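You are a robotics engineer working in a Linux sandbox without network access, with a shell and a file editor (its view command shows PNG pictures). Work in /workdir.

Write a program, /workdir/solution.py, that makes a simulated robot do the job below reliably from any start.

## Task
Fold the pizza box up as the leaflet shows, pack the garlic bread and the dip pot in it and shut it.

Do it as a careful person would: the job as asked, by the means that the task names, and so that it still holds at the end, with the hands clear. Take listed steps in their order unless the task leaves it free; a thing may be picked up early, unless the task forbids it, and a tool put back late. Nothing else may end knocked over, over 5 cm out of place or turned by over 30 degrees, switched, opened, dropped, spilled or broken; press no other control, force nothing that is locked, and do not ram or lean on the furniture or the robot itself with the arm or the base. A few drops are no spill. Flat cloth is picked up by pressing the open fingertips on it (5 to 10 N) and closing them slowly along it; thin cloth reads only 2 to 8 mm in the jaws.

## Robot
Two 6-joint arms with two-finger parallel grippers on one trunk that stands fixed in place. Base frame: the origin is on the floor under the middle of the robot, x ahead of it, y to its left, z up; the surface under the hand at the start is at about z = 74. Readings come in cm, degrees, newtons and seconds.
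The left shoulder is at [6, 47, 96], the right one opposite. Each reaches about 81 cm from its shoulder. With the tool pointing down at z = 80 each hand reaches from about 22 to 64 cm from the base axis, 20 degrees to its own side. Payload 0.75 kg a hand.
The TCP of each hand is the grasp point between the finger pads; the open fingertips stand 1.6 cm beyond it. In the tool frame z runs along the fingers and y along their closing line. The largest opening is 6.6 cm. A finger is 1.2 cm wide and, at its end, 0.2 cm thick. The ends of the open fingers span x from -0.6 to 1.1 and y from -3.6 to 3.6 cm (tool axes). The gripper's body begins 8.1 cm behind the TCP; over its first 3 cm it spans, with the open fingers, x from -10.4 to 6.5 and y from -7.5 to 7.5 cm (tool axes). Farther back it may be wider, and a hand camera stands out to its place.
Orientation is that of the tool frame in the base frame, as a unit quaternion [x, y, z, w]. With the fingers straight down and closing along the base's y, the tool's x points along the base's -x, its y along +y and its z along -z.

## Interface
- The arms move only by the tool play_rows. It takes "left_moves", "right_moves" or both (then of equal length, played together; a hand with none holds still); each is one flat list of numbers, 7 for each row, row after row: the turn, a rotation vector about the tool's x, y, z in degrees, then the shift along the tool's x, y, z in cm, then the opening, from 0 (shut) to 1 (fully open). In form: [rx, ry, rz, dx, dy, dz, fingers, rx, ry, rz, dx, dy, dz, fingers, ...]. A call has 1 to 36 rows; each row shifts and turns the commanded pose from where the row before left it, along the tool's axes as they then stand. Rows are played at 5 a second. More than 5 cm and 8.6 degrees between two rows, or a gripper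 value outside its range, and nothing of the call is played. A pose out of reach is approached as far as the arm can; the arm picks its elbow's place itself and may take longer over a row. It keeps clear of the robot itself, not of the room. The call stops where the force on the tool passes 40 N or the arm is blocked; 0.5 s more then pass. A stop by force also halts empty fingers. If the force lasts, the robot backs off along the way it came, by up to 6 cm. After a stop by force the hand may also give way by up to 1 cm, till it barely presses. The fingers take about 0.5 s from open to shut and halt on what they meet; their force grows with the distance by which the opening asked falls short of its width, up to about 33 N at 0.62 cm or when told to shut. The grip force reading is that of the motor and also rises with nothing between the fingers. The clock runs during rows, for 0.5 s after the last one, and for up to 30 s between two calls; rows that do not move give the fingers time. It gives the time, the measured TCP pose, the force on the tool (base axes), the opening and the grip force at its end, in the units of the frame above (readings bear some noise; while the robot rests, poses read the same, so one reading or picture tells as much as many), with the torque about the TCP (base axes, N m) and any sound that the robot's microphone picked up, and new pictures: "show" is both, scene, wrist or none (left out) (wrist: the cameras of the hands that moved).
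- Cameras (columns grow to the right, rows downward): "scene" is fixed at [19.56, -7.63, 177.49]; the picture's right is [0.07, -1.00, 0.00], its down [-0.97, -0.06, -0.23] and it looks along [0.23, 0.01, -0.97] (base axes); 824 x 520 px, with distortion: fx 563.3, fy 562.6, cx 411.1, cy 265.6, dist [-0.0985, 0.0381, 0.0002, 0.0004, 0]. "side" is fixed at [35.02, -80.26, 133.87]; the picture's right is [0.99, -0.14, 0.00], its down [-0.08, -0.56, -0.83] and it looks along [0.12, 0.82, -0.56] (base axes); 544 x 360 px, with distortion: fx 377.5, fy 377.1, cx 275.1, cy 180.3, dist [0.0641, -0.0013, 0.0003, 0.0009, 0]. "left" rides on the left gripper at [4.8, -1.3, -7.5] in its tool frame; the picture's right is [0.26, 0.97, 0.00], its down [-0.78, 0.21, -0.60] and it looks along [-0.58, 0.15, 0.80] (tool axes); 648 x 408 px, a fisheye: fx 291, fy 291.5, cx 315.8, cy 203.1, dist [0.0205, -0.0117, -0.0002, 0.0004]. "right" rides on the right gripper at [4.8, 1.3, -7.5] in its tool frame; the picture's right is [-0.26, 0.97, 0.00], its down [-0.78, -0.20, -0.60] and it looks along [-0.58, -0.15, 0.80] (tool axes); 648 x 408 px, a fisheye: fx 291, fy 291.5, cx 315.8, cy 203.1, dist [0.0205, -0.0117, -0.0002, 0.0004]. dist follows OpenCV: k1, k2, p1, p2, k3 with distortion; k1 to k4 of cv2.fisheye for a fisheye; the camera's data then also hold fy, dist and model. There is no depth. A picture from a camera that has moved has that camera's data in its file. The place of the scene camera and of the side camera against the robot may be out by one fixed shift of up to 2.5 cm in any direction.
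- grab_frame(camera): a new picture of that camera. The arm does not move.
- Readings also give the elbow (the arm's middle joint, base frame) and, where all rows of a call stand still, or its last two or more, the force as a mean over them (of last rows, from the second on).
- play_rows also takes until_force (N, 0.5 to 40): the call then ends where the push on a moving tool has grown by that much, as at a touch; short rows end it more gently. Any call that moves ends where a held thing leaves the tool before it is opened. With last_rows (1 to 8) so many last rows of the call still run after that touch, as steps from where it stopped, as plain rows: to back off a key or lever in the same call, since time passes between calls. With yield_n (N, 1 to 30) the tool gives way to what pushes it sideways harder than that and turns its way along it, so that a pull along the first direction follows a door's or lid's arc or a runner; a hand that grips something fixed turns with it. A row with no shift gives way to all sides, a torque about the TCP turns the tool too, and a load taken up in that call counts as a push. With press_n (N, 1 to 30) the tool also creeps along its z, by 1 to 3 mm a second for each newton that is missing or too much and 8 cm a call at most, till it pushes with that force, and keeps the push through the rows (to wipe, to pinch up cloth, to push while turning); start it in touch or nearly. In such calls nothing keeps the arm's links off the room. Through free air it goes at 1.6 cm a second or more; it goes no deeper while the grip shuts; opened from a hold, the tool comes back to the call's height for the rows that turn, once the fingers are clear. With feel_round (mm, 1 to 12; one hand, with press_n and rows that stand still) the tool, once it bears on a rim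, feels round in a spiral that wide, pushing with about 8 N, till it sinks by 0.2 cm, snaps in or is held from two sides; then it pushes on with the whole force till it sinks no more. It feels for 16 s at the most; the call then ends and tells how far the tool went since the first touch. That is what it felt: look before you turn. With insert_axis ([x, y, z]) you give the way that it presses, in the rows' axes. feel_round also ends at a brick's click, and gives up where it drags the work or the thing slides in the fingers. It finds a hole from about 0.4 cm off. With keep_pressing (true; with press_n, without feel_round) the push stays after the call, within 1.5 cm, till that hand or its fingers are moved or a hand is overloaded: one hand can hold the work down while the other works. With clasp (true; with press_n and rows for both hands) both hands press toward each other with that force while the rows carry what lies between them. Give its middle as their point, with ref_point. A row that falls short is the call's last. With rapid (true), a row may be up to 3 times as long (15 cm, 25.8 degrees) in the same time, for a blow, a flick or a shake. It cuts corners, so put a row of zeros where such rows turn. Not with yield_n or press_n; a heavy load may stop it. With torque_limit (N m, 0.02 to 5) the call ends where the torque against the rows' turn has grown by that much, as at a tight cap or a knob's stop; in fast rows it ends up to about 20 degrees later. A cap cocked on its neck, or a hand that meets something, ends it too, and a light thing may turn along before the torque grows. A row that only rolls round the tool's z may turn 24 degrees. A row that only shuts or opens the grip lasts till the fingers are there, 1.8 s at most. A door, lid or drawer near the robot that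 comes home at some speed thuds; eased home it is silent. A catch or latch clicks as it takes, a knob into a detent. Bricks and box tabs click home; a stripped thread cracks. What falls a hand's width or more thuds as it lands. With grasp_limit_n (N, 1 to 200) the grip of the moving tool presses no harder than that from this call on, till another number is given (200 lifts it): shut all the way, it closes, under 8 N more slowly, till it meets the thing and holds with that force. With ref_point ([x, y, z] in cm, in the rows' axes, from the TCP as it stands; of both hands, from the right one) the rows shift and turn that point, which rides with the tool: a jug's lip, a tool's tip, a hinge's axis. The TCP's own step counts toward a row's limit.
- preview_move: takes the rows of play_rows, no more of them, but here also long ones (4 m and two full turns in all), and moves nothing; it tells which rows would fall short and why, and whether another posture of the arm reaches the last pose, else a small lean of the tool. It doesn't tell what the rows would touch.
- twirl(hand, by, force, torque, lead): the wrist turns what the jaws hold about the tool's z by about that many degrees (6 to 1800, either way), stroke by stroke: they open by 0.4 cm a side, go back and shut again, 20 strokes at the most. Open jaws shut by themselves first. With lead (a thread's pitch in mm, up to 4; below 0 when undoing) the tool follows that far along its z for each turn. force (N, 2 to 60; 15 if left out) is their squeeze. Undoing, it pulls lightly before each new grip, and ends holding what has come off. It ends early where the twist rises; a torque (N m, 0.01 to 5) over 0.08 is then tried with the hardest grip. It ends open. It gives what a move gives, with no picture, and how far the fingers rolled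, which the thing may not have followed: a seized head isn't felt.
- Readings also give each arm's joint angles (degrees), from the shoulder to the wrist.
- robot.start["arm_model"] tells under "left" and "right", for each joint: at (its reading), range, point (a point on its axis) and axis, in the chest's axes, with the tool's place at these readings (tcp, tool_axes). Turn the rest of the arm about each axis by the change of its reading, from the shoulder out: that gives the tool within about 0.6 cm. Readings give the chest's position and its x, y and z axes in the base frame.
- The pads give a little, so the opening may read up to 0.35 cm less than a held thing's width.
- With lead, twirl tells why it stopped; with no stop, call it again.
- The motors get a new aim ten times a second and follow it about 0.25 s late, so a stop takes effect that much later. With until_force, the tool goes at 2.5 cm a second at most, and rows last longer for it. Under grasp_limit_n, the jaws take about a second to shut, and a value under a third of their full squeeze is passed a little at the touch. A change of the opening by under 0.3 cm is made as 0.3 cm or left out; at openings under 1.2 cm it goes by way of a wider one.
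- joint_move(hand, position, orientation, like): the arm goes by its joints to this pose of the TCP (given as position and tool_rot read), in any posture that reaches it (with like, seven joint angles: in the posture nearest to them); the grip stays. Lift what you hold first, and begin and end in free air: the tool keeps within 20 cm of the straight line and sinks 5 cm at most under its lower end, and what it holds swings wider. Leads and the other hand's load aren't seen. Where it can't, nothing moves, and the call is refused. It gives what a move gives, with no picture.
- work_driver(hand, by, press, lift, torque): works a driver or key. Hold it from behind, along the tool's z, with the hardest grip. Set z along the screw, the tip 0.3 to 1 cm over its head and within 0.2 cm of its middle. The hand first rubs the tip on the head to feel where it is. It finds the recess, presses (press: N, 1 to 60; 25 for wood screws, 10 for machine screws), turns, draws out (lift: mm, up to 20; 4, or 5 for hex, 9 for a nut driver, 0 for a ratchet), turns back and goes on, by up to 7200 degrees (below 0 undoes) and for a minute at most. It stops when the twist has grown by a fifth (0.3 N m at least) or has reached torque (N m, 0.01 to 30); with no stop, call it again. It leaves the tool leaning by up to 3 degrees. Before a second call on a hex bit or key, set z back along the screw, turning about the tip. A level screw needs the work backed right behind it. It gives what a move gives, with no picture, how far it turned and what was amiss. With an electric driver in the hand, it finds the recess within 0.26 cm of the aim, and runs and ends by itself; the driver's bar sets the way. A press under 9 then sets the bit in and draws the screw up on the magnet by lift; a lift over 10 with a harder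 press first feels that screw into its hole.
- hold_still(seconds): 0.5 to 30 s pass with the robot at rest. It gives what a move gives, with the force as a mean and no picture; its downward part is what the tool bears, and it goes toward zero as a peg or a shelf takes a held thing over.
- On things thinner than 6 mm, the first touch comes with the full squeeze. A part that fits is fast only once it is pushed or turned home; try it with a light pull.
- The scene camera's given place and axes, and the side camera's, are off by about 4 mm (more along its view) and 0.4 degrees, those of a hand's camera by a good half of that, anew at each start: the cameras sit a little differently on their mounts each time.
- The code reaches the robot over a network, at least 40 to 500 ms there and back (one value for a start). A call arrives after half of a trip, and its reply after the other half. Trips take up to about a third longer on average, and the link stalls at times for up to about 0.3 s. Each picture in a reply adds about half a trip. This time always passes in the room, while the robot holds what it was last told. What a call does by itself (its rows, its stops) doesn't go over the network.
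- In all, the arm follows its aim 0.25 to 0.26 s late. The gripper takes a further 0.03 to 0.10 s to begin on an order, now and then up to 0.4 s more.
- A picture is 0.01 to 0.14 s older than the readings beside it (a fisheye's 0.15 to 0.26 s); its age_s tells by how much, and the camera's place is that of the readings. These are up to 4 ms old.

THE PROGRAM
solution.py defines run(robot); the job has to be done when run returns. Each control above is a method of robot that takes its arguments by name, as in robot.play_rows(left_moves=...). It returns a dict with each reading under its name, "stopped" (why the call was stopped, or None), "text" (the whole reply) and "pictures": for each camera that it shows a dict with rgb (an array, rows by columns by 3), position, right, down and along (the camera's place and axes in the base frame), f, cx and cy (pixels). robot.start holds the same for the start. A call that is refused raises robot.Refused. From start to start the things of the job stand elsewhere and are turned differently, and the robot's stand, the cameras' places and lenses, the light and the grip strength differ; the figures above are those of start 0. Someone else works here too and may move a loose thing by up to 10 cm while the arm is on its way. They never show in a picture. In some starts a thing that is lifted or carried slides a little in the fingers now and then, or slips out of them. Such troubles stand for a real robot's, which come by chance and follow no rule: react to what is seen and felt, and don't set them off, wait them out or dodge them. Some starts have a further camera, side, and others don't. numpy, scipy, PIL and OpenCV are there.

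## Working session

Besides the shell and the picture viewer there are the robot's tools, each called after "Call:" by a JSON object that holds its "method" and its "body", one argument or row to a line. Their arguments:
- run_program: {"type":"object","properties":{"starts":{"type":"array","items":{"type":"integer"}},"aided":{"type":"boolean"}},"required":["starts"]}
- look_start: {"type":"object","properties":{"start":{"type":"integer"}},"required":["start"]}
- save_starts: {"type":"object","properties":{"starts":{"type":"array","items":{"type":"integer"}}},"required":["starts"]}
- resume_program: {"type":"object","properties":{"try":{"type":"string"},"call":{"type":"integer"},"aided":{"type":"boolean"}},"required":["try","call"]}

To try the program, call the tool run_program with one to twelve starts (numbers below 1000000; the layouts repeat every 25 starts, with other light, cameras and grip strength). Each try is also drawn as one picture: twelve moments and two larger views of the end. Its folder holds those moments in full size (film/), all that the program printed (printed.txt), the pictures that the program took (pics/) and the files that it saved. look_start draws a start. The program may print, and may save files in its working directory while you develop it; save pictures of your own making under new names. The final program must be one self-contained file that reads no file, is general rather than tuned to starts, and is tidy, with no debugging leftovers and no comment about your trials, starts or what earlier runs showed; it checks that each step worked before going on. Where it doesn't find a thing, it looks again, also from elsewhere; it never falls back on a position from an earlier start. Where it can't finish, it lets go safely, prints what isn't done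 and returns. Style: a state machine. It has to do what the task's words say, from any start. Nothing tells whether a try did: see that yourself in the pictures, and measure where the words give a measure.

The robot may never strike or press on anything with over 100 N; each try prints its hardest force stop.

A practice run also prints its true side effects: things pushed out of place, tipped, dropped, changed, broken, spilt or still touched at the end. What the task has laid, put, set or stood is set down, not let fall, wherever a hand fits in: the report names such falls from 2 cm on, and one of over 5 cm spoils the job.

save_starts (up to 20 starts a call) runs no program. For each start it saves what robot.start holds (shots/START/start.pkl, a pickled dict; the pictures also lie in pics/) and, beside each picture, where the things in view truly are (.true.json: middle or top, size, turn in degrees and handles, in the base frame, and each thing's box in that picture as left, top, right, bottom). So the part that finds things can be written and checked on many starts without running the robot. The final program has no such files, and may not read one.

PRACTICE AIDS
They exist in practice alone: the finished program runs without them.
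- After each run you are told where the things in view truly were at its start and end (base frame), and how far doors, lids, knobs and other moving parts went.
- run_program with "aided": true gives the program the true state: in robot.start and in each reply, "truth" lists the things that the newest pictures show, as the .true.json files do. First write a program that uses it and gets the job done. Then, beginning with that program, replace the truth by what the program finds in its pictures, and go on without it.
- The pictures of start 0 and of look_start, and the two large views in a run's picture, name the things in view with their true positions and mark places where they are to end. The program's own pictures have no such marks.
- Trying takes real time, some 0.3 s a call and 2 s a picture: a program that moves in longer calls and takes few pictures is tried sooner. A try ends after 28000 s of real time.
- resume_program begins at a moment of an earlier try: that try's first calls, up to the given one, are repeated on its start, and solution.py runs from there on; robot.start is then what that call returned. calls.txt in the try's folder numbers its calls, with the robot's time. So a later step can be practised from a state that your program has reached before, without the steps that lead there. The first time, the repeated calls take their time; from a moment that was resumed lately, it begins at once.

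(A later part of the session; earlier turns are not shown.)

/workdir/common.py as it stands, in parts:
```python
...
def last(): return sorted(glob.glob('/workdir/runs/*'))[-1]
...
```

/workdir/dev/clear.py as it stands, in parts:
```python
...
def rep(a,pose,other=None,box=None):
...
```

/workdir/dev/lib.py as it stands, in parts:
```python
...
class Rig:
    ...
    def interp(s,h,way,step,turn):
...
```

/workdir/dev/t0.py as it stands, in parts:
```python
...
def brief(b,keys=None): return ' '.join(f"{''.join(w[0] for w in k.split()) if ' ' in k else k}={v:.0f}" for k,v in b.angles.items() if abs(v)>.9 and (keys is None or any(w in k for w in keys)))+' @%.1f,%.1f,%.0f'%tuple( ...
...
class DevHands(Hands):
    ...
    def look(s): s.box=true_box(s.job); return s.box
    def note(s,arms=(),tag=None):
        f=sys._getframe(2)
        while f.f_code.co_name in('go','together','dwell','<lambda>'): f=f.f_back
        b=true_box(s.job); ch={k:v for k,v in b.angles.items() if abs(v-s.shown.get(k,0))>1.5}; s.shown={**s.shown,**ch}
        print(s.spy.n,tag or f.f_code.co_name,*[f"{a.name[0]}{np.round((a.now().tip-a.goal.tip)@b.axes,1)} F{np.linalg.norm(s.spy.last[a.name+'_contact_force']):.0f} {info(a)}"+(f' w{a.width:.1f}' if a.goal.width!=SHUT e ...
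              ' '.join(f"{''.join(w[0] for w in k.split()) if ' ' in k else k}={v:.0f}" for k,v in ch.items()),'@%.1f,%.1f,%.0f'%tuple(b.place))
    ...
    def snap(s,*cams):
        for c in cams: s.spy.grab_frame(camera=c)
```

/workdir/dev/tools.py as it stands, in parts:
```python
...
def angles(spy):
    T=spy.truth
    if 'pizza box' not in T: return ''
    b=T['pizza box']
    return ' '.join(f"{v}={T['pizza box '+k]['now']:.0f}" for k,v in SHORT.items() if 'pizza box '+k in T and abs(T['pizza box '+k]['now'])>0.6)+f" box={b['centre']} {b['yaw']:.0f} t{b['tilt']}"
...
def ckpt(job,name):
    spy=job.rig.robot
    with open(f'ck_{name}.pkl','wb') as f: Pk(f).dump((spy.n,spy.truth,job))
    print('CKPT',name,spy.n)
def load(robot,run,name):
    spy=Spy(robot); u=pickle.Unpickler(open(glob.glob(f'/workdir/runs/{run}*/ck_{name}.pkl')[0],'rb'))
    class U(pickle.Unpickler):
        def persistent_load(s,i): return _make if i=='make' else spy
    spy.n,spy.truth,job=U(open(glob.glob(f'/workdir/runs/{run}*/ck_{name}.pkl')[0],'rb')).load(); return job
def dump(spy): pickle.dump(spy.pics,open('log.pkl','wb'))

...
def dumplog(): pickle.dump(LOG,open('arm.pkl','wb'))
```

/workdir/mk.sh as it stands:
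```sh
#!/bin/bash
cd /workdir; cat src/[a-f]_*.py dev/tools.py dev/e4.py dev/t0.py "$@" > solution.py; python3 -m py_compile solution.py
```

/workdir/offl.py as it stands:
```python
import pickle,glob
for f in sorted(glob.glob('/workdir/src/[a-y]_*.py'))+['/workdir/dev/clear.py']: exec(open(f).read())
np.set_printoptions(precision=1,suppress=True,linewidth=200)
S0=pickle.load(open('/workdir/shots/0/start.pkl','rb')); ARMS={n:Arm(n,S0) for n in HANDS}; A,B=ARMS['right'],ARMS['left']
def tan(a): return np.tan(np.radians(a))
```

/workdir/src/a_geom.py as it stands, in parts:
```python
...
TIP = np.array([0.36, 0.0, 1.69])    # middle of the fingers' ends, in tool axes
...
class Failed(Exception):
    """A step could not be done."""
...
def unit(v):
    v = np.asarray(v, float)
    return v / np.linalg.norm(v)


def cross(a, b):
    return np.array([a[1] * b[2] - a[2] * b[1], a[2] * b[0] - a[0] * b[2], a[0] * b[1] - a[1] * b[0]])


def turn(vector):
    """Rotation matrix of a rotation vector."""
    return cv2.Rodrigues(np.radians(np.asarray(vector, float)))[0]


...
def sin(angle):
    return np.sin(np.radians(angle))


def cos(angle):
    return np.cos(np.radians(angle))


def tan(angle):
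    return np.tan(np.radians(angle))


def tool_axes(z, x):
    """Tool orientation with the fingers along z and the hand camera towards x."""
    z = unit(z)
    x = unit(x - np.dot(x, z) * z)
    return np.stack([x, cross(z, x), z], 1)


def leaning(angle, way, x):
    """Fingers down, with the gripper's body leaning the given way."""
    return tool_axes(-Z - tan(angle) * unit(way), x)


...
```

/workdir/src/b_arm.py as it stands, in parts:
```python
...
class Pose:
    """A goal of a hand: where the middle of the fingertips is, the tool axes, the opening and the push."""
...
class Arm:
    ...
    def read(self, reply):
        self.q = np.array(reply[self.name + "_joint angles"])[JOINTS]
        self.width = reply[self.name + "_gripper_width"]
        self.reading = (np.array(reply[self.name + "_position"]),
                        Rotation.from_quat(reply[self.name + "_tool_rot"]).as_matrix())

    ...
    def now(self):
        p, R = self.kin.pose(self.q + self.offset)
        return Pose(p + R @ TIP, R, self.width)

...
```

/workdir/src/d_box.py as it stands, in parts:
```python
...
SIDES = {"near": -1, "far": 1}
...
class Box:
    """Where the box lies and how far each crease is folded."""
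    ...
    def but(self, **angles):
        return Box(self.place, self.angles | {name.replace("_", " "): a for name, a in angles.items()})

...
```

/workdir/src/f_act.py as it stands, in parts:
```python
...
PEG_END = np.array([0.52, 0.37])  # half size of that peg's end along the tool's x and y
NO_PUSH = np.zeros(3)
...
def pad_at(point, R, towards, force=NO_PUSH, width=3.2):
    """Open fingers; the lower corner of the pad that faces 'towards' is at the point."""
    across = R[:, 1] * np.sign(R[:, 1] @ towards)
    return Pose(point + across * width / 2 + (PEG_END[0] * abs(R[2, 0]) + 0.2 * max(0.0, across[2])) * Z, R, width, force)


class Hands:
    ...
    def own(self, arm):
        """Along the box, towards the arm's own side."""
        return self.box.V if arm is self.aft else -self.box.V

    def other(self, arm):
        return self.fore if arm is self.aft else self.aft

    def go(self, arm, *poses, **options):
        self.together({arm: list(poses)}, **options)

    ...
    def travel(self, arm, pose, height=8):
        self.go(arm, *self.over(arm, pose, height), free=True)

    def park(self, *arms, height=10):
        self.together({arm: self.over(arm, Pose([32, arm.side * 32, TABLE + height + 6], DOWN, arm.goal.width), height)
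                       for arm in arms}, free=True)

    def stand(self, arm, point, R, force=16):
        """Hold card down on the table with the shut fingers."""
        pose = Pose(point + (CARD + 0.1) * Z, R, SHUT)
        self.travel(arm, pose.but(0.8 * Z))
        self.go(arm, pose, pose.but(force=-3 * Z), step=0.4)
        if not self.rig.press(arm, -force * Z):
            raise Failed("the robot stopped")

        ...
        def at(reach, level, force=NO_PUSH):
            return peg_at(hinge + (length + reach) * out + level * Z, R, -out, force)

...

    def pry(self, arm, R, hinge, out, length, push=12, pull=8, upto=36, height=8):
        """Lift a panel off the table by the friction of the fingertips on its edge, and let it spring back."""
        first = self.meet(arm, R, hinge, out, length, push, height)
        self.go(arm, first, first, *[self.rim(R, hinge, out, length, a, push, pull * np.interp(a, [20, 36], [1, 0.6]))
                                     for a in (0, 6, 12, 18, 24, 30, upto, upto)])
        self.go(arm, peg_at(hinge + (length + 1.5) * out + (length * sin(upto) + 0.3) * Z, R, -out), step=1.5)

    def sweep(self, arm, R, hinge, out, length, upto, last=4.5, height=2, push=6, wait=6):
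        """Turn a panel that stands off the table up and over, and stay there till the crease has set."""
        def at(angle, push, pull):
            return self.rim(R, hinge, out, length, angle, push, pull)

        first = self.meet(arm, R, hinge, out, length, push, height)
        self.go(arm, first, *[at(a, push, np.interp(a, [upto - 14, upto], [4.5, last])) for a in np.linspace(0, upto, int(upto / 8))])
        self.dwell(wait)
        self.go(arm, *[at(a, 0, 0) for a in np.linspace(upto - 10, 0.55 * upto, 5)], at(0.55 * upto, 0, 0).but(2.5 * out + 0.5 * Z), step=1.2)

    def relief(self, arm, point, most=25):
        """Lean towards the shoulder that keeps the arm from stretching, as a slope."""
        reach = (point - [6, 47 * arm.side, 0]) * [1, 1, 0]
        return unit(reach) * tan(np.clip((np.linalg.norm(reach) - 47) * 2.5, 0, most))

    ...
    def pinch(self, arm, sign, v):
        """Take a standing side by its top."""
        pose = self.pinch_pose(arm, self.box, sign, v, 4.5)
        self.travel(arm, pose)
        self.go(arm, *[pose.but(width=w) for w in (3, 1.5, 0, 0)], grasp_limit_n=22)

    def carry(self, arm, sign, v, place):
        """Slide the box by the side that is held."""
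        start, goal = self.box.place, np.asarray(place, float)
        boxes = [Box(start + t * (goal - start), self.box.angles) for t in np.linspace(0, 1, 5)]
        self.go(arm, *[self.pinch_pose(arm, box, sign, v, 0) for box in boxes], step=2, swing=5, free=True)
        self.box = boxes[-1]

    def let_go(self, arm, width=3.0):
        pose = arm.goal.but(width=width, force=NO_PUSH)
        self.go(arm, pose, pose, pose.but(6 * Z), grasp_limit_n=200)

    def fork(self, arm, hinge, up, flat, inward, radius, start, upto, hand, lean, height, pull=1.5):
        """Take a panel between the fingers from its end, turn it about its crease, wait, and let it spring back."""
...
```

Call:
{"method": "resume_program", "body": {
  "try": "039_start1",
  "call": 25,
  "aided": true
}}

```text
start 1: the program ran to its end; ended at 134 s after 45 calls; force stops 0; side effects: pizza box is still touched; picture: runs/071_start1/film.png
truly, at the start (base frame, cm): pizza box middle [38.6, -1.4, 74.1], turned 7.0 degrees; garlic bread middle [56.6, 39.3, 75.2], turned 115.0 degrees; pizza box inside top [38.5, -1.2, 74.3], turned 7.0 degrees; dip pot middle [41.4, -38.5, 75.1], turned 73.0 degrees; pizza box back wall middle [37.0, 10.6, 74.1], turned to -0.0 degrees (shut 90.0, open 0.0); pizza box left back ear middle [25.5, 9.0, 74.1], turned to 0.0 degrees (shut 90.0, open 0.0); pizza box lid middle [35.5, 22.1, 74.1], turned to 0.0 degrees (shut 90.0, open 0.0); pizza box left lid wing middle [24.9, 21.1, 74.1], turned to 0.0 degrees (shut 90.0, open 0.0); pizza box right back ear middle [48.5, 12.1, 74.1], turned to 0.0 degrees (shut 90.0, open 0.0); pizza box left side middle [27.0, -2.9, 74.1], turned to 0.0 degrees (shut 90.0, open 0.0); pizza box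 left front ear middle [28.7, -15.1, 74.1], turned to -0.0 degrees (shut 90.0, open 0.0); pizza box right lid wing middle [46.0, 23.8, 74.1], turned to 0.0 degrees (shut 90.0, open 0.0); pizza box front wall middle [40.1, -13.4, 74.1], turned to -0.0 degrees (shut 90.0, open 0.0); pizza box wall top middle [40.5, -16.2, 74.1], turned to -0.0 degrees (shut 90.0, open 0.0); pizza box inner wall middle [40.9, -18.9, 74.1], turned to 0.0 degrees (shut 90.0, open 0.0); pizza box right side middle [50.1, 0.1, 74.1], turned to 0.0 degrees (shut 90.0, open 0.0)
truly, at the end (base frame, cm): pizza box middle [40.9, -7.7, 74.1], turned -19.0 degrees; garlic bread middle [56.6, 39.3, 75.2], turned 115.0 degrees; pizza box inside top [41.0, -7.6, 74.3], turned -19.0 degrees; dip pot middle [41.4, -38.5, 75.1], turned 73.0 degrees; pizza box left back ear middle [35.0, 6.8, 76.6], turned to -24.9 degrees (shut 90.0, open 0.0); pizza box right side middle [49.5, -10.6, 76.6], turned to 92.4 degrees (shut 90.0, open 0.0); pizza box left side middle [32.3, -4.8, 76.6], turned to 89.7 degrees (shut 90.0, open 0.0); pizza box back wall middle [44.8, 3.7, 74.1], turned to 0.0 degrees (shut 90.0, open 0.0); pizza box front wall middle [37.1, -19.2, 74.2], turned to 0.0 degrees (shut 90.0, open 0.0); pizza box right back ear middle [54.9, -0.4, 76.7], turned to -40.1 degrees (shut 90.0, open 0.0); pizza box left lid wing middle [38.6, 18.5, 74.2], turned to 0.1 degrees (shut 90.0, open 0.0); pizza box wall top middle [36.2, -21.9, 74.2], turned to -0.0 degrees (shut 90.0, open 0.0); pizza box right front ear middle [47.6, -22.2, 76.7], turned to -40.1 degrees (shut 90.0, open 0.0); pizza box left front ear middle [27.1, -15.6, 76.6], turned to -28.4 degrees (shut 90.0, open 0.0); pizza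 box inner wall middle [35.3, -24.5, 74.2], turned to -0.0 degrees (shut 90.0, open 0.0); pizza box lid middle [48.5, 14.7, 74.2], turned to -0.0 degrees (shut 90.0, open 0.0)
truly, parts that move: pizza box back wall turns from 90 (shut) to 0 (open) degrees: -0 at the start, -0 to -0 on the way, 0 at the end; pizza box left back ear turns from 90 (shut) to 0 (open) degrees: 0 at the start, -50.8 to 0 on the way, -24.9 at the end; pizza box lid turns from 90 (shut) to 0 (open) degrees: 0 at the start, 0 to 0 on the way, -0 at the end; pizza box left lid wing turns from 90 (shut) to 0 (open) degrees: 0 at the start, 0 to 0.1 on the way, 0.1 at the end; pizza box right back ear turns from 90 (shut) to 0 (open) degrees: 0 at the start, -74.6 to 0 on the way, -40.1 at the end; pizza box left side turns from 90 (shut) to 0 (open) degrees: 0 at the start, 0 to 153.7 on the way, 89.7 at the end; pizza box left front ear turns from 90 (shut) to 0 (open) degrees: -0 at the start, -55.3 to 0.1 on the way, -28.4 at the end; pizza box right lid wing turns from 90 (shut) to 0 (open) degrees: 0 at the start, 0 to 0 on the way, 0 at the end
31 pry r[-2.2  0.4 -1.1] F24 d52p44 fs=3 @39.7,-8.3,-18
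32 pry r[-0.2 -0.4 -0.5] F23 d53p46  @39.7,-8.3,-18
35 pry r[ 0.2 -0.1 -0.1] F29 d52p43 fs=35 @39.7,-8.3,-18
36 pry r[-0.4 -0.3 -0.4] F23 d53p46 fs=12 @39.7,-8.3,-18
39 sweep r[ 0.4 -0.1  0.2] F23 d45p39 fs=144 ffe=-18 fbe=-18 @39.7,-8.3,-18
40 dwelt fs=160 ffe=-75 fbe=-75 @39.7,-8.3,-18
41 sweep r[-0.3 -0.2 -0.3] F20 d49p50 fs=93 ffe=-40 fbe=-40 @39.7,-8.3,-18
48 pry l[1.5 0.5 0.5] F8 d46p36  @39.8,-7.7,-19
49 pry l[ 0.2  0.2 -0.1] F19 d44p35  @39.8,-7.7,-19
52 pry l[1.1 0.5 0.4] F10 d46p38  @40.1,-7.8,-19
53 pry l[ 0.   0.2 -0.1] F17 d44p36  @40.1,-7.8,-19
56 pry l[1.9 0.6 0.5] F10 d46p38  @40.9,-8.1,-19
57 pry l[ 0.2  0.1 -0.2] F18 d44p36  @40.9,-8.1,-19
60 pry l[1.4 0.5 0.6] F9 d47p39 ns=2 @41.0,-8.1,-19
61 pry l[ 0.1  0.2 -0.1] F20 d45p38  @41.0,-8.1,-19
64 pry l[ 0.1 -0.2 -0.1] F15 d47p40 ns=38 @41.2,-8.2,-19
65 pry l[ 0.   0.3 -0. ] F19 d45p38 ns=14 @41.2,-8.2,-19
68 sweep l[-0.3 -0.2  0.3] F32 d51p50 ns=145 nfe=-21 nbe=-21 @41.2,-8.2,-19
69 dwelt ns=154 nfe=-55 nbe=-51 @41.2,-8.1,-19
70 sweep l[0.1 0.1 0. ] F19 d45p43 ns=90 nfe=-28 nbe=-25 @41.2,-8.1,-19
FAILED no lift
ns=90 nfe=-28 nbe=-25 fs=92 ffe=-40 fbe=-40 @41.2,-8.1,-19
```

```bash
mkdir -p /workdir/sim && cd /workdir/sim && cat > pry.py <<'E'
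import mujoco,numpy as np,sys
exec(open('/workdir/src/a_geom.py').read())
def model(R,width,tc,mu,noslip,multi,sph,k,xs):
    V=[(x,y,1.69) for x in(-.16,.88) for y in(0,.2)]+[(x,y,-5.3) for x in xs for y in(0,3.1)]
    ms='';gs=''
    for s in(1,-1):
        P=(np.array([(x,s*(y+width/2),z) for x,y,z in V])-TIP)@R.T/100
        ms+=f'<mesh name="f{s}" vertex="{" ".join(map(str,P.ravel()))}"/>'; gs+=f'<geom type="mesh" mesh="f{s}" class="f"/>'
        if sph:
            for x,z in((-.1,1.6),(.82,1.6),(.4,1.13)): p=R@(np.array([x,s*(width/2+.02),z])-TIP)/100; gs+=f'<geom type="sphere" size=".0006" pos="{p[0]} {p[1]} {p[2]}" class="f"/>'
    return mujoco.MjModel.from_xml_string(f'''<mujoco><option timestep=".002" cone="elliptic" impratio="10" noslip_iterations="{noslip}" integrator="implicitfast"><flag multiccd="{'enable' if multi else 'disable'}"/></option>
<default><default class="f"><geom mass="0" condim="4" friction="{mu} .005 .0005" solref="{tc} 1" contype="1" conaffinity="0"/></default></default><asset>{ms}</asset><worldbody>
<geom type="plane" size="1 1 1" contype="0" conaffinity="1" solref=".004 1" friction=".4"/>
<body pos="0 0 .0015"><joint name="h" axis="0 -1 0" stiffness="{k*.573}" damping=".003" armature="2e-5" range="0 170" limited="true"/><geom type="box" size=".02435 .093 .0015" pos=".02435 0 0" mass=".008" contype="0" conaffinity="1" solref="{tc} 1" friction=".4"/></body>
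<body gravcomp="1"><inertial mass="2" pos="0 0 0" diaginertia="1 1 1"/><joint type="slide" axis="1 0 0" damping="90"/><joint type="slide" axis="0 0 1" damping="90"/>{gs}</body></worldbody></mujoco>''')
def trial(kind,lean,tilt,push,tc=.006,mu=1,noslip=3,multi=1,sph=0,k=2.8,rate=15,xs=(-1.56,2.35),width=None):
    z=-Z-tan(lean)*Y-tan(tilt)*X; R=tool_axes(z,Y if kind=='pad' else X); w=width if width is not None else 3.5 if kind=='pad' else .3
    m=model(R,w,tc,mu,noslip,multi,sph,k,xs); d=mujoco.MjData(m); L=4.87
    C=np.array([(x-.36,s*(y+w/2),0) for x in(-.16,.88) for y in(0,.2) for s in(1,-1)])@R.T
    if kind=='pad': C=C[C[:,0]>0]
    p0=np.array([L-C[:,0].min(),-C[:,2].min()])/100; d.qpos[1:]=p0+[.003,0]; best=0; pen=0
    for i in range(int((1.2+30/rate)/.002)):
        t=i*.002; a=max(0,t-1.2)*rate; f=push*min(1,t/.8); T=min(k*a/L,9)
        F=-f*np.array([cos(a),sin(a)])+T*np.array([-sin(a),cos(a)])+[0,-3*max(0,1-a/3)]
        d.qfrc_applied[1:]=700*(p0+np.array([L*cos(a)-L,L*sin(a)])/100-d.qpos[1:])+F+90*np.radians(rate)*L/100*np.array([-sin(a),cos(a)])*(a>0)
        ang=np.degrees(d.qpos[0]); d.qfrc_applied[0]=max(0,ang-17)*k/100
        mujoco.mj_step(m,d); best=max(best,ang)
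        if i==590: pen=(p0[0]-d.qpos[1])*100
    return best,pen
if __name__=='__main__':
  for P in (dict(tc=.004),dict(tc=.01),dict(tc=.015),dict(tc=.01,multi=0),dict(tc=.01,noslip=0),dict(tc=.01,sph=1),dict(tc=.01,mu=.7),dict(tc=.004,mu=.7)):
    print(P,'pen %.2f'%trial('pad',18,7,11,**P)[1])
    for c in (('pad',18,7),('pad',18,-8),('x',25,0),('x',25,12),('x',25,-8)):
        print('   ',c,[round(trial(*c,p,**P)[0]) for p in (7,10,14,18)],end='')
    print()
E
time python3 pry.py
```

```text
{'tc': 0.004} pen 0.01
    ('pad', 18, 7) [13, 25, 24, 23]    ('pad', 18, -8) [2, 2, 2, 2]    ('x', 25, 0) [12, 24, 23, 22]    ('x', 25, 12) [13, 17, 17, 17]    ('x', 25, -8) [7, 12, 20, 17]
{'tc': 0.01} pen 0.05
    ('pad', 18, 7) [13, 17, 18, 18]    ('pad', 18, -8) [0, 0, 0, 0]    ('x', 25, 0) [11, 16, 17, 17]    ('x', 25, 12) [12, 12, 12, 13]    ('x', 25, -8) [7, 11, 13, 11]
{'tc': 0.015} pen 0.08
    ('pad', 18, 7) [12, 16, 16, 15]    ('pad', 18, -8) [0, 0, 0, 0]    ('x', 25, 0) [11, 16, 15, 11]    ('x', 25, 12) [10, 10, 8, 0]    ('x', 25, -8) [7, 11, 10, 6]
{'tc': 0.01, 'multi': 0} pen 0.05
    ('pad', 18, 7) [13, 17, 18, 18]    ('pad', 18, -8) [0, 0, 0, 0]    ('x', 25, 0) [11, 16, 17, 17]    ('x', 25, 12) [12, 12, 12, 13]    ('x', 25, -8) [7, 11, 13, 11]
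{'tc': 0.01, 'noslip': 0} pen 0.05
    ('pad', 18, 7) [13, 17, 18, 18]    ('pad', 18, -8) [0, 0, 0, 0]    ('x', 25, 0) [11, 16, 17, 17]    ('x', 25, 12) [12, 12, 12, 13]    ('x', 25, -8) [7, 11, 13, 11]
{'tc': 0.01, 'sph': 1} pen 0.02
    ('pad', 18, 7) [13, 21, 23, 23]    ('pad', 18, -8) [2, 2, 2, 2]    ('x', 25, 0) [11, 17, 18, 19]    ('x', 25, 12) [11, 11, 10, 9]    ('x', 25, -8) [7, 11, 14, 12]
{'tc': 0.01, 'mu': 0.7} pen 0.05
    ('pad', 18, 7) [9, 12, 18, 18]    ('pad', 18, -8) [0, 0, 0, 0]    ('x', 25, 0) [7, 11, 15, 16]    ('x', 25, 12) [9, 12, 13, 13]    ('x', 25, -8) [4, 5, 9, 11]
{'tc': 0.004, 'mu': 0.7} pen 0.01
    ('pad', 18, 7) [9, 13, 24, 23]    ('pad', 18, -8) [2, 2, 2, 2]    ('x', 25, 0) [7, 11, 23, 22]    ('x', 25, 12) [9, 13, 17, 17]    ('x', 25, -8) [4, 6, 10, 17]
real	0m10.536s
user	0m10.070s
sys	0m0.267s
```

```bash
cd /workdir/sim && sed -i 's/        if i==590: pen/        if V and i%60==0 and i>500: print(round(a,1),round(ang,1),[(np.round((c.pos-d.xpos[1])@d.xmat[1].reshape(3,3)*100,3)[[0,2]].tolist(),np.round(c.frame[:3]@d.xmat[1].reshape(3,3),2)[[0,2]].tolist(),round(c.dist*100,3),np.round(d.efc_force[c.efc_address:c.efc_address+3],1).tolist()) for c in d.contact[:3]])\n        if i==590: pen/; s/width=None):/width=None,V=0):/' pry.py && python3 -c "
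from pry import *
trial('pad',18,7,14,tc=.01,V=1)"
```

```text
0 -0.1 [([5.009, -0.142], [-0.0, 1.0], -0.001, [3.2, -0.0, -2.7]), ([4.84, -0.118], [1.0, 0.0], -0.06, [10.9, 0.0, -0.2])]
0 -0.1 [([5.008, -0.141], [-0.0, 1.0], -0.001, [3.2, -0.0, -2.5]), ([4.84, -0.118], [1.0, -0.0], -0.06, [11.1, 0.0, -0.2])]
1.8 0.0 [([4.836, -0.116], [1.0, -0.0], -0.068, [13.6, 0.0, -0.4])]
3.6 2.4 [([4.836, -0.111], [1.0, 0.0], -0.068, [13.7, 0.0, -1.8])]
5.4 4.8 [([4.836, -0.103], [1.0, 0.0], -0.068, [13.7, 0.0, -3.1])]
7.2 6.5 [([4.836, -0.091], [1.0, 0.0], -0.068, [13.7, 0.0, -4.1])]
9.0 8.3 [([4.836, -0.077], [1.0, -0.0], -0.068, [13.7, 0.0, -5.1])]
10.8 10.0 [([4.836, -0.06], [1.0, 0.0], -0.068, [13.8, -0.0, -6.0])]
12.6 11.7 [([4.836, -0.04], [1.0, 0.0], -0.068, [13.8, 0.0, -6.9])]
14.4 13.3 [([4.836, -0.018], [1.0, 0.0], -0.068, [13.9, -0.0, -7.8])]
16.2 15.0 [([4.836, 0.007], [1.0, -0.0], -0.068, [14.0, -0.0, -8.7])]
18.0 16.0 [([4.836, 0.033], [1.0, -0.0], -0.069, [14.1, -0.0, -9.2])]
19.8 16.6 [([4.835, 0.061], [1.0, -0.0], -0.069, [14.4, -0.0, -9.4])]
21.6 17.1 [([4.835, 0.088], [1.0, 0.0], -0.07, [14.6, -0.0, -9.6])]
23.4 0.6 []
25.2 -0.0 []
27.0 -0.0 []
28.8 -0.0 []
```

```bash
cd /workdir && cat > o6.py <<'E'
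exec(open('offl.py').read())
def two(P1,P2,out,tilt,x):
    y=unit(P1-P2); z=-Z-tan(tilt)*out; z=unit(z-(z@y)*y); xx=cross(y,z); xx=xx*np.sign(xx@x); R=tool_axes(z,xx)
    return Pose((P1+P2)/2+.52*xx*np.sign(xx@out),R,np.linalg.norm(P1-P2)-.2)
for name,arm,H,cases in (('far',A,B,[([36.5,-11,-20],0,32,50),([36.5,-11,-20],0,32,35),([36,-11,-12],0,32,45),([36,-12,-20],-1,34,55)]),('near',B,A,[([39.7,-8.2,-18],3,34,55),([40,-2,-18],1,32,50),([40,-2,-18],1,34,35),([40,0,-5],0,34,45)])):
  for place,v,ln,hd in cases:
      b=Box(place); sign=SIDES[name]; out=sign*b.U; own=b.V*(1 if arm is B else -1)
      hold=Pose(b.at(0,v,.4),leaning(ln,-own*cos(hd)-out*sin(hd),-b.U),.3); e=b.at(sign*14.04,v+.8*(own@b.V))
      print(name,place,v,rep(H,hold),'||',rep(arm,two(e-1.5*own,e+1.5*own+.5*out,out,0,-b.U),hold),'|',rep(arm,two(e-1.5*own+3.1*Z-.5*out,e+1.5*own-out+2.4*Z,out,8,-b.U),hold))
E
python3 o6.py
```

```text
far [36.5, -11, -20] 0 d54 fr-3 p28 r49 xmin27 || d54 fr0 p62 r45 xmin44 gap3.8 | d50 fr18 p52 r48 xmin44 gap3.6
far [36.5, -11, -20] 0 d55 fr16 p31 r32 xmin28 || d54 fr0 p62 r45 xmin44 gap3.2 | d50 fr18 p52 r48 xmin44 gap3.5
far [36, -11, -12] 0 d54 fr-7 p28 r62 xmin26 || d55 fr0 p65 r38 xmin44 gap3.6 | d52 fr17 p57 r42 xmin45 gap3.6
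far [36, -12, -20] -1 d55 fr-12 p29 r59 xmin25 || d52 fr0 p59 r43 xmin43 gap4.4 | d49 fr18 p50 r45 xmin43 gap4.3
near [39.7, -8.2, -18] 3 d53 fr39 p63 r30 xmin37 || d52 fr0 p58 r57 xmin20 gap1.4 | d47 fr9 p39 r30 xmin21 gap3.4
near [40, -2, -18] 1 d55 fr37 p60 r36 xmin36 || d48 fr0 p51 r55 xmin20 gap1.4 | d43 fr11 p34 r25 xmin21 gap3.0
near [40, -2, -18] 1 d51 fr44 p47 r26 xmin35 || d48 fr0 p51 r55 xmin20 gap2.3 | d43 fr11 p34 r25 xmin21 gap3.6
near [40, 0, -5] 0 d57 fr37 p69 r27 xmin37 || d49 fr0 p53 r71 xmin19 gap2.0 | d44 fr4 p33 r48 xmin19 gap3.4
```

```bash
cd /workdir && python3 - <<'E'
s=open('src/f_act.py').read()
a=s.index('    def pry('); b=s.index('    def sweep(')
new='''    def wedge(self, arm, hinge, out, length, x, push=6, height=8):
        """Lift a stiff panel off the table: one fingertip raises its edge a little by friction, the other gets under it."""
        own = self.own(arm)

        def at(first, second, tilt, force=NO_PUSH):
            """The fingertips' corners are given by their distance from the crease and their height."""
            a, b = (hinge + reach * out + level * Z + along * own for (reach, level), along in ((first, -1.5), (second, 1.5)))
            y, z = unit(a - b), -Z - tan(tilt) * out
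            across = unit(cross(y, z))
            R = tool_axes(z - (z @ y) * y, across * np.sign(across @ x))
            return Pose((a + b) / 2 + PEG_END[0] * across * np.sign(across @ out), R, 2.85, force)

        def level(reach, up, force=NO_PUSH):
            return at((length + reach, up), (length + reach + 0.5, up), 0, force)

        self.travel(arm, level(0.8, 0.6), height)
        self.go(arm, level(0.8, 0), level(0.8, -0.1, -2 * Z), level(0.4, -0.1, -Z), level(0, -0.1, -Z), level(0, -0.1, -Z - 0.5 * push * out),
                *[level(0, -0.1, -3 * Z - push * out)] * 2, step=0.4)
        self.go(arm, *[at((length, up), (length + 0.5, -0.1), 0, -push * out + (6 * up - 2) * Z) for up in (0, 0.15, 0.3, 0.45, 0.6)])
        self.go(arm, *[at((length + first, 0.6), (length + second, -0.05), tilt, -push * out + 2 * Z)
                       for first, second, tilt in ((0, 0.3, 2), (0, 0.1, 4), (0.15, 0, 6), (0.5, 0, 8))])
        rows = []
        for angle in (7, 11, 15, 20, 25, 30, 36, 36):
            reach, up = length * cos(angle), length * sin(angle) - 0.65
            along, round_ = cos(angle) * out + sin(angle) * Z, cos(angle) * Z - sin(angle) * out
            rows.append(at((reach + 0.5, up + 0.65), (reach, up), 8, np.interp(angle, [7, 17, 30], [3, 8, 5]) * round_
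                           - np.interp(angle, [7, 13, 22, 36], [push, 10, 10, 6]) * along))
        self.go(arm, *rows)
        self.go(arm, rows[-1].but(2.5 * out, force=NO_PUSH), step=1.2)

'''
s=s[:a]+new+s[a:]
open('src/f_act.py','w').write(s)
E
cat > dev/y3.py <<'E'
class D(DevHands):
    def side(s,name,upto=152,last=12):
        sign=SIDES[name]; arm=s.fore if sign>0 else s.aft; H=s.other(arm); b=s.look(); out=sign*b.U; key=name+' side'
        v=0 if sign>0 else 3; hd=48 if sign>0 else 40; sv=-sign
        s.stand(H,b.at(0,v),leaning(32,s.own(H)*cos(hd)-out*sin(hd),-b.U),17)
        for it in range(6):
            b=s.look(); out=sign*b.U; own=s.own(arm); a=b.angles[key]
            if a>80: break
            if a<6: s.wedge(arm,b.at(sign*9.17,v+sv*.5),out,4.87,-b.U,height=8 if it==0 else 2)
            else: s.sweep(arm,turn(cross(Z,out)*(0 if sign<0 else 8))@leaning(25,own,-b.U),b.at(sign*9.17,v+6*sv),out,4.87,upto,last,height=2 if a<15 else 7)
        else: raise Failed('no lift')
        s.park(arm,H)
    def shift(s,arm,name,v,place):
        s.look(); s.pinch(arm,SIDES[name],v); s.carry(arm,SIDES[name],v,place); s.note([arm],'carried')
    def ear(s,name,end,upto=150):
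        sign=SIDES[name]; e=-1 if end=='front' else 1; arm=s.fore if e<0 else s.aft; H=s.other(arm); m=s.aft.side
        s.shift(H,name,-e*3,[35 if sign>0 else 42,m*(-e*3+(1 if sign>0 else -3)),(-10 if m>0 else 190)]); b=s.look()
        a0=max(-20,min(0,b.angles[f'{name} {end} ear']))
        s.fork(arm,b.at(sign*9.17,e*9.32,2.7),Z,e*b.V,-sign*b.U,4.2,a0,upto,sign,lambda d,p:d@s.relief(arm,p),8)
        s.let_go(H); s.park(arm,H)
def run(robot):
    job=load(robot,'039','station'); d=D(job); spy=d.spy
    try:
        d.side('near'); d.shift(d.aft,'near',0,[36.5,-11,-20]); d.let_go(d.aft); d.side('far'); ckpt(job,'sides')
        d.ear('near','back'); d.ear('near','front'); ckpt(job,'near'); d.ear('far','back'); d.ear('far','front'); ckpt(job,'ears')
    except Failed as e: print('FAILED',e)
    print(brief(d.look())); dumplog(); dump(spy)
E
./mk.sh dev/y3.py
```

```text
(no output)
```

Call:
{"method": "resume_program", "body": {
  "try": "039_start1",
  "call": 25,
  "aided": true
}}

```text
start 1: the program ran to its end; ended at 102 s after 39 calls; force stops 0; side effects: pizza box is still touched; picture: runs/072_start1/film.png
truly, at the start (base frame, cm): pizza box middle [38.6, -1.4, 74.1], turned 7.0 degrees; garlic bread middle [56.6, 39.3, 75.2], turned 115.0 degrees; pizza box inside top [38.5, -1.2, 74.3], turned 7.0 degrees; dip pot middle [41.4, -38.5, 75.1], turned 73.0 degrees; pizza box back wall middle [37.0, 10.6, 74.1], turned to -0.0 degrees (shut 90.0, open 0.0); pizza box left back ear middle [25.5, 9.0, 74.1], turned to 0.0 degrees (shut 90.0, open 0.0); pizza box lid middle [35.5, 22.1, 74.1], turned to 0.0 degrees (shut 90.0, open 0.0); pizza box left lid wing middle [24.9, 21.1, 74.1], turned to 0.0 degrees (shut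 90.0, open 0.0); pizza box right back ear middle [48.5, 12.1, 74.1], turned to 0.0 degrees (shut 90.0, open 0.0); pizza box left side middle [27.0, -2.9, 74.1], turned to 0.0 degrees (shut 90.0, open 0.0); pizza box left front ear middle [28.7, -15.1, 74.1], turned to -0.0 degrees (shut 90.0, open 0.0); pizza box right lid wing middle [46.0, 23.8, 74.1], turned to 0.0 degrees (shut 90.0, open 0.0); pizza box front wall middle [40.1, -13.4, 74.1], turned to -0.0 degrees (shut 90.0, open 0.0); pizza box wall top middle [40.5, -16.2, 74.1], turned to -0.0 degrees (shut 90.0, open 0.0); pizza box inner wall middle [40.9, -18.9, 74.1], turned to 0.0 degrees (shut 90.0, open 0.0); pizza box right side middle [50.1, 0.1, 74.1], turned to 0.0 degrees (shut 90.0, open 0.0)
truly, at the end (base frame, cm): pizza box middle [41.3, -8.1, 74.1], turned -19.0 degrees; garlic bread middle [56.6, 39.3, 75.2], turned 115.0 degrees; pizza box inside top [41.3, -7.9, 74.3], turned -19.0 degrees; dip pot middle [41.4, -38.5, 75.1], turned 73.0 degrees; pizza box left side middle [30.3, -4.3, 74.2], turned to 1.5 degrees (shut 90.0, open 0.0); pizza box left back ear middle [34.2, 7.1, 74.2], turned to 0.1 degrees (shut 90.0, open 0.0); pizza box back wall middle [45.2, 3.4, 74.1], turned to 0.0 degrees (shut 90.0, open 0.0); pizza box right side middle [52.3, -11.8, 74.2], turned to 0.0 degrees (shut 90.0, open 0.0); pizza box front wall middle [37.3, -19.5, 74.2], turned to 0.1 degrees (shut 90.0, open 0.0); pizza box right back ear middle [56.1, -0.4, 74.2], turned to 0.1 degrees (shut 90.0, open 0.0); pizza box wall top middle [36.4, -22.2, 74.2], turned to -0.0 degrees (shut 90.0, open 0.0); pizza box left front ear middle [26.3, -15.9, 74.2], turned to 0.0 degrees (shut 90.0, open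 0.0); pizza box right front ear middle [48.3, -23.4, 74.2], turned to 0.1 degrees (shut 90.0, open 0.0); pizza box inner wall middle [35.5, -24.8, 74.2], turned to -0.0 degrees (shut 90.0, open 0.0); pizza box left lid wing middle [39.0, 18.1, 74.2], turned to 0.1 degrees (shut 90.0, open 0.0); pizza box lid middle [48.9, 14.4, 74.1], turned to -0.0 degrees (shut 90.0, open 0.0)
truly, parts that move: pizza box back wall turns from 90 (shut) to 0 (open) degrees: -0 at the start, -0 to -0 on the way, 0 at the end; pizza box left back ear turns from 90 (shut) to 0 (open) degrees: 0 at the start, 0 to 0.1 on the way, 0.1 at the end; pizza box lid turns from 90 (shut) to 0 (open) degrees: 0 at the start, 0 to 0 on the way, -0 at the end; pizza box left lid wing turns from 90 (shut) to 0 (open) degrees: 0 at the start, 0 to 0.1 on the way, 0.1 at the end; pizza box right back ear turns from 90 (shut) to 0 (open) degrees: 0 at the start, 0 to 0.1 on the way, 0.1 at the end; pizza box left side turns from 90 (shut) to 0 (open) degrees: 0 at the start, 0 to 17.2 on the way, 1.5 at the end; pizza box left front ear turns from 90 (shut) to 0 (open) degrees: -0 at the start, -0 to -0 on the way, 0 at the end; pizza box right lid wing turns from 90 (shut) to 0 (open) degrees: 0 at the start, 0 to 0 on the way, 0 at the end
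30 wedge l[-0.1  0.1 -0.1] F29 d52p58 w2.8  @39.8,-7.8,-18
31 wedge l[ 0.   0.  -0.2] F17 d48p41 w2.9 ns=8 @39.9,-7.9,-18
32 wedge l[ 0.  -0.1 -0. ] F16 d47p36 w2.9 ns=0 @40.0,-7.9,-18
33 wedge l[1.5 0.6 0.6] F9 d47p39 w2.9  @40.3,-8.1,-18
34 wedge l[ 0.2 -0.  -0.1] F20 d46p37 w2.9  @40.3,-8.1,-18
36 wedge l[-0.2 -0.  -0.1] F33 d52p59 w2.8  @40.3,-8.1,-18
37 wedge l[-0.1 -0.2 -0.1] F17 d48p42 w2.9 ns=9 @40.3,-8.1,-18
38 wedge l[-0.1 -0.1 -0. ] F15 d47p36 w2.9 ns=0 @40.4,-8.1,-18
39 wedge l[1.5 0.5 0.6] F8 d48p39 w2.9  @40.6,-8.2,-18
40 wedge l[ 0.1  0.  -0.1] F19 d46p37 w2.9  @40.6,-8.2,-18
42 wedge l[-0.2 -0.2 -0.1] F27 d52p59 w2.8  @40.6,-8.2,-18
43 wedge l[-0.1 -0.2 -0.1] F18 d48p42 w2.9 ns=9 @40.6,-8.2,-18
44 wedge l[-0.1 -0.1  0. ] F15 d47p37 w2.9 ns=1 @40.6,-8.2,-18
45 wedge l[1.4 0.5 0.5] F9 d48p40 w2.9  @41.0,-8.3,-19
46 wedge l[ 0.1 -0.1 -0.1] F19 d46p37 w2.9  @41.0,-8.3,-19
48 wedge l[-0.3  0.  -0.2] F37 d52p60 w2.7  @41.0,-8.3,-19
49 wedge l[-0.2 -0.1 -0.1] F16 d48p43 w2.8 ns=8 @41.0,-8.3,-19
50 wedge l[-0.2 -0.1 -0.1] F14 d47p37 w2.9 ns=1 @41.0,-8.3,-19
51 wedge l[1.4 0.6 0.5] F9 d48p40 w2.9  @41.3,-8.4,-19
52 wedge l[ 0.1 -0.  -0.2] F20 d46p38 w2.9  @41.3,-8.4,-19
54 wedge l[-0.2  0.  -0.2] F20 d53p60 w2.8  @41.3,-8.4,-19
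55 wedge l[-0.2 -0.1 -0.1] F19 d49p43 w2.8 ns=8 @41.3,-8.4,-19
56 wedge l[-0.1 -0.  -0. ] F16 d48p38 w2.9 ns=1 @41.3,-8.4,-19
57 wedge l[1.3 0.6 0.5] F8 d48p41 w2.9  @41.5,-8.5,-19
58 wedge l[ 0.   0.1 -0.2] F19 d46p38 w2.9  @41.5,-8.5,-19
60 wedge l[-0.2  0.  -0.1] F31 d53p61 w2.8  @41.5,-8.5,-19
61 wedge l[-0.1 -0.  -0.1] F20 d49p44 w2.9 ns=8 @41.5,-8.5,-19
62 wedge l[-0.1 -0.  -0. ] F15 d48p38 w2.9 ns=2 @41.5,-8.5,-19
63 wedge l[-0.9 -0.1 -0.9] F20 d48p42 w2.9 ns=17 @41.6,-8.5,-19
64 wedge l[ 0.1  0.1 -0.2] F20 d47p38 w2.9 ns=2 @41.6,-8.5,-19
FAILED no lift
ns=2 @41.6,-8.5,-19
```

```bash
cd /workdir && cat > dev/y2.py <<'E'
def run(robot):
    job=load(robot,'039','station'); d=DevHands(job); spy=d.spy; d.quiet=True; A,B=d.fore,d.aft
    try:
        b=d.look(); d.stand(A,b.at(0,3),leaning(32,d.own(A)*cos(40)+b.U*sin(40),-b.U),17)
        def trial(arm,push,steps,height):
            b=d.look(); out=-b.U; own=d.own(arm); hinge=b.at(-9.17,3.5); L=4.87; x=-b.U
            def at(first,second,tilt,force=NO_PUSH):
                a, b = (hinge + reach * out + level * Z + along * own for (reach, level), along in ((first, -1.5), (second, 1.5)))
                y, z = unit(a - b), -Z - tan(tilt) * out
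                across = unit(cross(y, z)); R = tool_axes(z - (z @ y) * y, across * np.sign(across @ x))
                return Pose((a + b) / 2 + PEG_END[0] * across * np.sign(across @ out), R, 2.85, force)
            def E():
                p=arm.now(); b2=d.look(); h=b2.at(-9.17,3.5); y=p.R[:,1]*np.sign(p.R[:,1]@own); xx=p.R[:,0]*np.sign(p.R[:,0]@out)
                return ' [%.1f:'%b2.angles['near side']+','.join(' %.2f %.2f'%(c@out-L,c[2]) for c in (p.tip+s*1.5*y-.52*xx-h for s in (-1,1)))+']'
            level=lambda r,u,F=NO_PUSH: at((L+r,u),(L+r+.5,u),0,F)
            d.travel(arm, level(0.8, 0.6), height)
            d.go(arm, level(0.8, 0), level(0.8, -0.1, -2 * Z), level(0.4, -0.1, -Z), level(0, -0.1, -Z), level(0, -0.1, -Z - 0.5 * push * out),*[level(0, -0.1, -3 * Z - push * out)] * 2, step=0.4); s=E()
            d.go(arm, *[at((L, up), (L + 0.5, -0.1), 0, -push * out + (6 * up - 2) * Z) for up in (0, 0.15, 0.3, 0.45, 0.6)]); s+=E()
            for f,g,t in steps:
                d.go(arm,at((L+f,.6),(L+g,-.05),t,-push*out+2*Z)); s+=E()
            d.snap('left'); print(push,s); d.go(arm,arm.goal.but(2*out,force=NO_PUSH))
        trial(B,10,((0,.3,0),(0,.1,0),(.1,0,0),(.3,0,0),(.6,0,0)),8)
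        trial(B,10,((0,.5,6),(0,.5,12),(0,.25,12),(0,0,12),(.25,0,12),(.6,0,12)),2)
    except Failed as e: print('FAILED',e)
    dumplog(); dump(spy)
E
./mk.sh dev/y2.py
```

```text
(no output)
```

Call:
{"method": "resume_program", "body": {
  "try": "039_start1",
  "call": 25,
  "aided": true
}}

```text
start 1: the program ran to its end; ended at 61 s after 24 calls; force stops 0; side effects: pizza box is still touched; picture: runs/073_start1/film.png
truly, at the start (base frame, cm): pizza box middle [38.6, -1.4, 74.1], turned 7.0 degrees; garlic bread middle [56.6, 39.3, 75.2], turned 115.0 degrees; pizza box inside top [38.5, -1.2, 74.3], turned 7.0 degrees; dip pot middle [41.4, -38.5, 75.1], turned 73.0 degrees; pizza box back wall middle [37.0, 10.6, 74.1], turned to -0.0 degrees (shut 90.0, open 0.0); pizza box left back ear middle [25.5, 9.0, 74.1], turned to 0.0 degrees (shut 90.0, open 0.0); pizza box lid middle [35.5, 22.1, 74.1], turned to 0.0 degrees (shut 90.0, open 0.0); pizza box left lid wing middle [24.9, 21.1, 74.1], turned to 0.0 degrees (shut 90.0, open 0.0); pizza box right back ear middle [48.5, 12.1, 74.1], turned to 0.0 degrees (shut 90.0, open 0.0); pizza box left side middle [27.0, -2.9, 74.1], turned to 0.0 degrees (shut 90.0, open 0.0); pizza box left front ear middle [28.7, -15.1, 74.1], turned to -0.0 degrees (shut 90.0, open 0.0); pizza box right lid wing middle [46.0, 23.8, 74.1], turned to 0.0 degrees (shut 90.0, open 0.0); pizza box front wall middle [40.1, -13.4, 74.1], turned to -0.0 degrees (shut 90.0, open 0.0); pizza box wall top middle [40.5, -16.2, 74.1], turned to -0.0 degrees (shut 90.0, open 0.0); pizza box inner wall middle [40.9, -18.9, 74.1], turned to 0.0 degrees (shut 90.0, open 0.0); pizza box right side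 middle [50.1, 0.1, 74.1], turned to 0.0 degrees (shut 90.0, open 0.0)
truly, at the end (base frame, cm): pizza box middle [40.4, -7.7, 74.1], turned -18.0 degrees; garlic bread middle [56.6, 39.3, 75.2], turned 115.0 degrees; pizza box inside top [40.4, -7.6, 74.3], turned -18.0 degrees; dip pot middle [41.4, -38.5, 75.1], turned 73.0 degrees; pizza box left side middle [29.3, -4.1, 74.2], turned to 0.3 degrees (shut 90.0, open 0.0); pizza box left back ear middle [33.1, 7.3, 74.2], turned to 0.2 degrees (shut 90.0, open 0.0); pizza box back wall middle [44.1, 3.8, 74.1], turned to 0.0 degrees (shut 90.0, open 0.0); pizza box right side middle [51.4, -11.4, 74.2], turned to 0.0 degrees (shut 90.0, open 0.0); pizza box front wall middle [36.6, -19.3, 74.2], turned to 0.1 degrees (shut 90.0, open 0.0); pizza box right back ear middle [55.2, 0.1, 74.2], turned to 0.1 degrees (shut 90.0, open 0.0); pizza box left front ear middle [25.6, -15.8, 74.2], turned to 0.1 degrees (shut 90.0, open 0.0); pizza box wall top middle [35.8, -21.9, 74.2], turned to -0.0 degrees (shut 90.0, open 0.0); pizza box right front ear middle [47.6, -23.0, 74.2], turned to 0.1 degrees (shut 90.0, open 0.0); pizza box inner wall middle [34.9, -24.5, 74.2], turned to -0.0 degrees (shut 90.0, open 0.0); pizza box left lid wing middle [37.7, 18.4, 74.2], turned to 0.1 degrees (shut 90.0, open 0.0); pizza box lid middle [47.7, 14.8, 74.1], turned to -0.0 degrees (shut 90.0, open 0.0)
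truly, parts that move: pizza box back wall turns from 90 (shut) to 0 (open) degrees: -0 at the start, -0 to -0 on the way, 0 at the end; pizza box left back ear turns from 90 (shut) to 0 (open) degrees: 0 at the start, 0 to 0.2 on the way, 0.2 at the end; pizza box lid turns from 90 (shut) to 0 (open) degrees: 0 at the start, 0 to 0 on the way, -0 at the end; pizza box left lid wing turns from 90 (shut) to 0 (open) degrees: 0 at the start, 0 to 0.1 on the way, 0.1 at the end; pizza box right back ear turns from 90 (shut) to 0 (open) degrees: 0 at the start, 0 to 0.1 on the way, 0.1 at the end; pizza box left side turns from 90 (shut) to 0 (open) degrees: 0 at the start, 0 to 8.5 on the way, 0.3 at the end; pizza box left front ear turns from 90 (shut) to 0 (open) degrees: -0 at the start, -0 to 0.1 on the way, 0.1 at the end; pizza box right lid wing turns from 90 (shut) to 0 (open) degrees: 0 at the start, 0 to 0 on the way, 0 at the end
10  [0.0: 0.24 -0.27, 0.66 -0.26] [8.5: 0.17 0.45, 0.60 -0.20] [-0.0: -1.18 1.06, -0.87 0.40] [-0.0: -1.32 1.44, -1.21 0.76] [-0.0: -1.32 1.51, -1.42 0.83] [-0.0: -1.08 1.48, -1.36 0.81] [-0.0: -0.84 1.51, -1.39 0.87]
10  [-0.0: 0.25 -0.29, 0.67 -0.27] [8.4: 0.20 0.42, 0.63 -0.22] [0.3: -0.64 1.18, -0.17 0.51] [0.3: -1.13 1.49, -0.65 0.82] [0.3: -1.19 1.52, -0.93 0.84] [0.3: -1.17 1.52, -1.16 0.85] [0.3: -1.03 1.57, -1.25 0.91] [0.3: -0.71 1.49, -1.27 0.84]
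```

```bash
cd /workdir
cat > dev/y2.py <<'E'
def run(robot):
    job=load(robot,'039','station'); d=DevHands(job); spy=d.spy; d.quiet=True; A,B=d.fore,d.aft
    try:
        b=d.look(); d.stand(A,b.at(0,3),leaning(32,d.own(A)*cos(40)+b.U*sin(40),-b.U),17)
        def trial(arm,name,v,lean,tilt,press,push,calls,height=8):
            sign=SIDES[name]; b=d.look(); out=sign*b.U; own=d.own(arm); h=b.at(sign*9.17,v); L=4.87
            R=tool_axes(-Z-tan(lean)*own-tan(tilt)*out,own); P=lambda r,w,F=0*Z:pad_at(h+(L+r)*out+w*Z,R,-out,F)
            def E():
                b2=d.look(); e=arm.now().tip-P(0,0).tip-(b2.origin-b.origin); a=b2.angles[name+' side']
                return ' [%.1f: %.2f %.2f F%.0f]'%(a,e@out+L-L*cos(a)+(arm.width-3.2)/2,e[2]-L*sin(a),np.linalg.norm(spy.last[arm.name+'_contact_force']))
            d.travel(arm,P(.8,.6),height); d.go(arm,P(.8,0),P(.8,-.1,-2*Z),P(.4,-.1,-Z),P(0,-.1,-Z),P(0,-.1,-Z-3*out),P(0,-.1,-2*Z-6*out),step=.4); s=name+E()
            d.go(arm,P(0,-.1,-press/2*Z-6*out),P(0,-.1,-press*Z-6*out)); s+=E()
            e=arm.now().tip-P(0,0).tip; r0=e@out; z0=e[2]+.05
            d.go(arm,P(r0,z0,-press*Z-push*out)); s+=E()
            for c in calls:
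                d.go(arm,*[P(r0+L*cos(a)-L,z0+L*sin(a),-push*(cos(a)*out+sin(a)*Z)*np.interp(a,[22,36],[1,.6])+np.interp(a,[0,17,22,34],[0,10,10,5])*(cos(a)*Z-sin(a)*out)) for a in c]); s+=E()
            d.go(arm,arm.goal.but(2*out,force=0*Z),step=1.5); print(s,E()); d.snap(arm.name)
            return d.look().angles[name+' side']>1
        for k,(lean,tilt,press,push) in enumerate(((14,3,14,10),(20,1,14,12),(14,6,16,12),(6,3,14,12))):
            if trial(B,'near',3.7,lean,tilt,press,push,[[0,3,6,10],[14,18,22],[27,32,36]],8 if k==0 else 2): break
    except Failed as e: print('FAILED',e)
    dumplog(); dump(spy)
E
./mk.sh dev/y2.py
```

```text
(no output)
```

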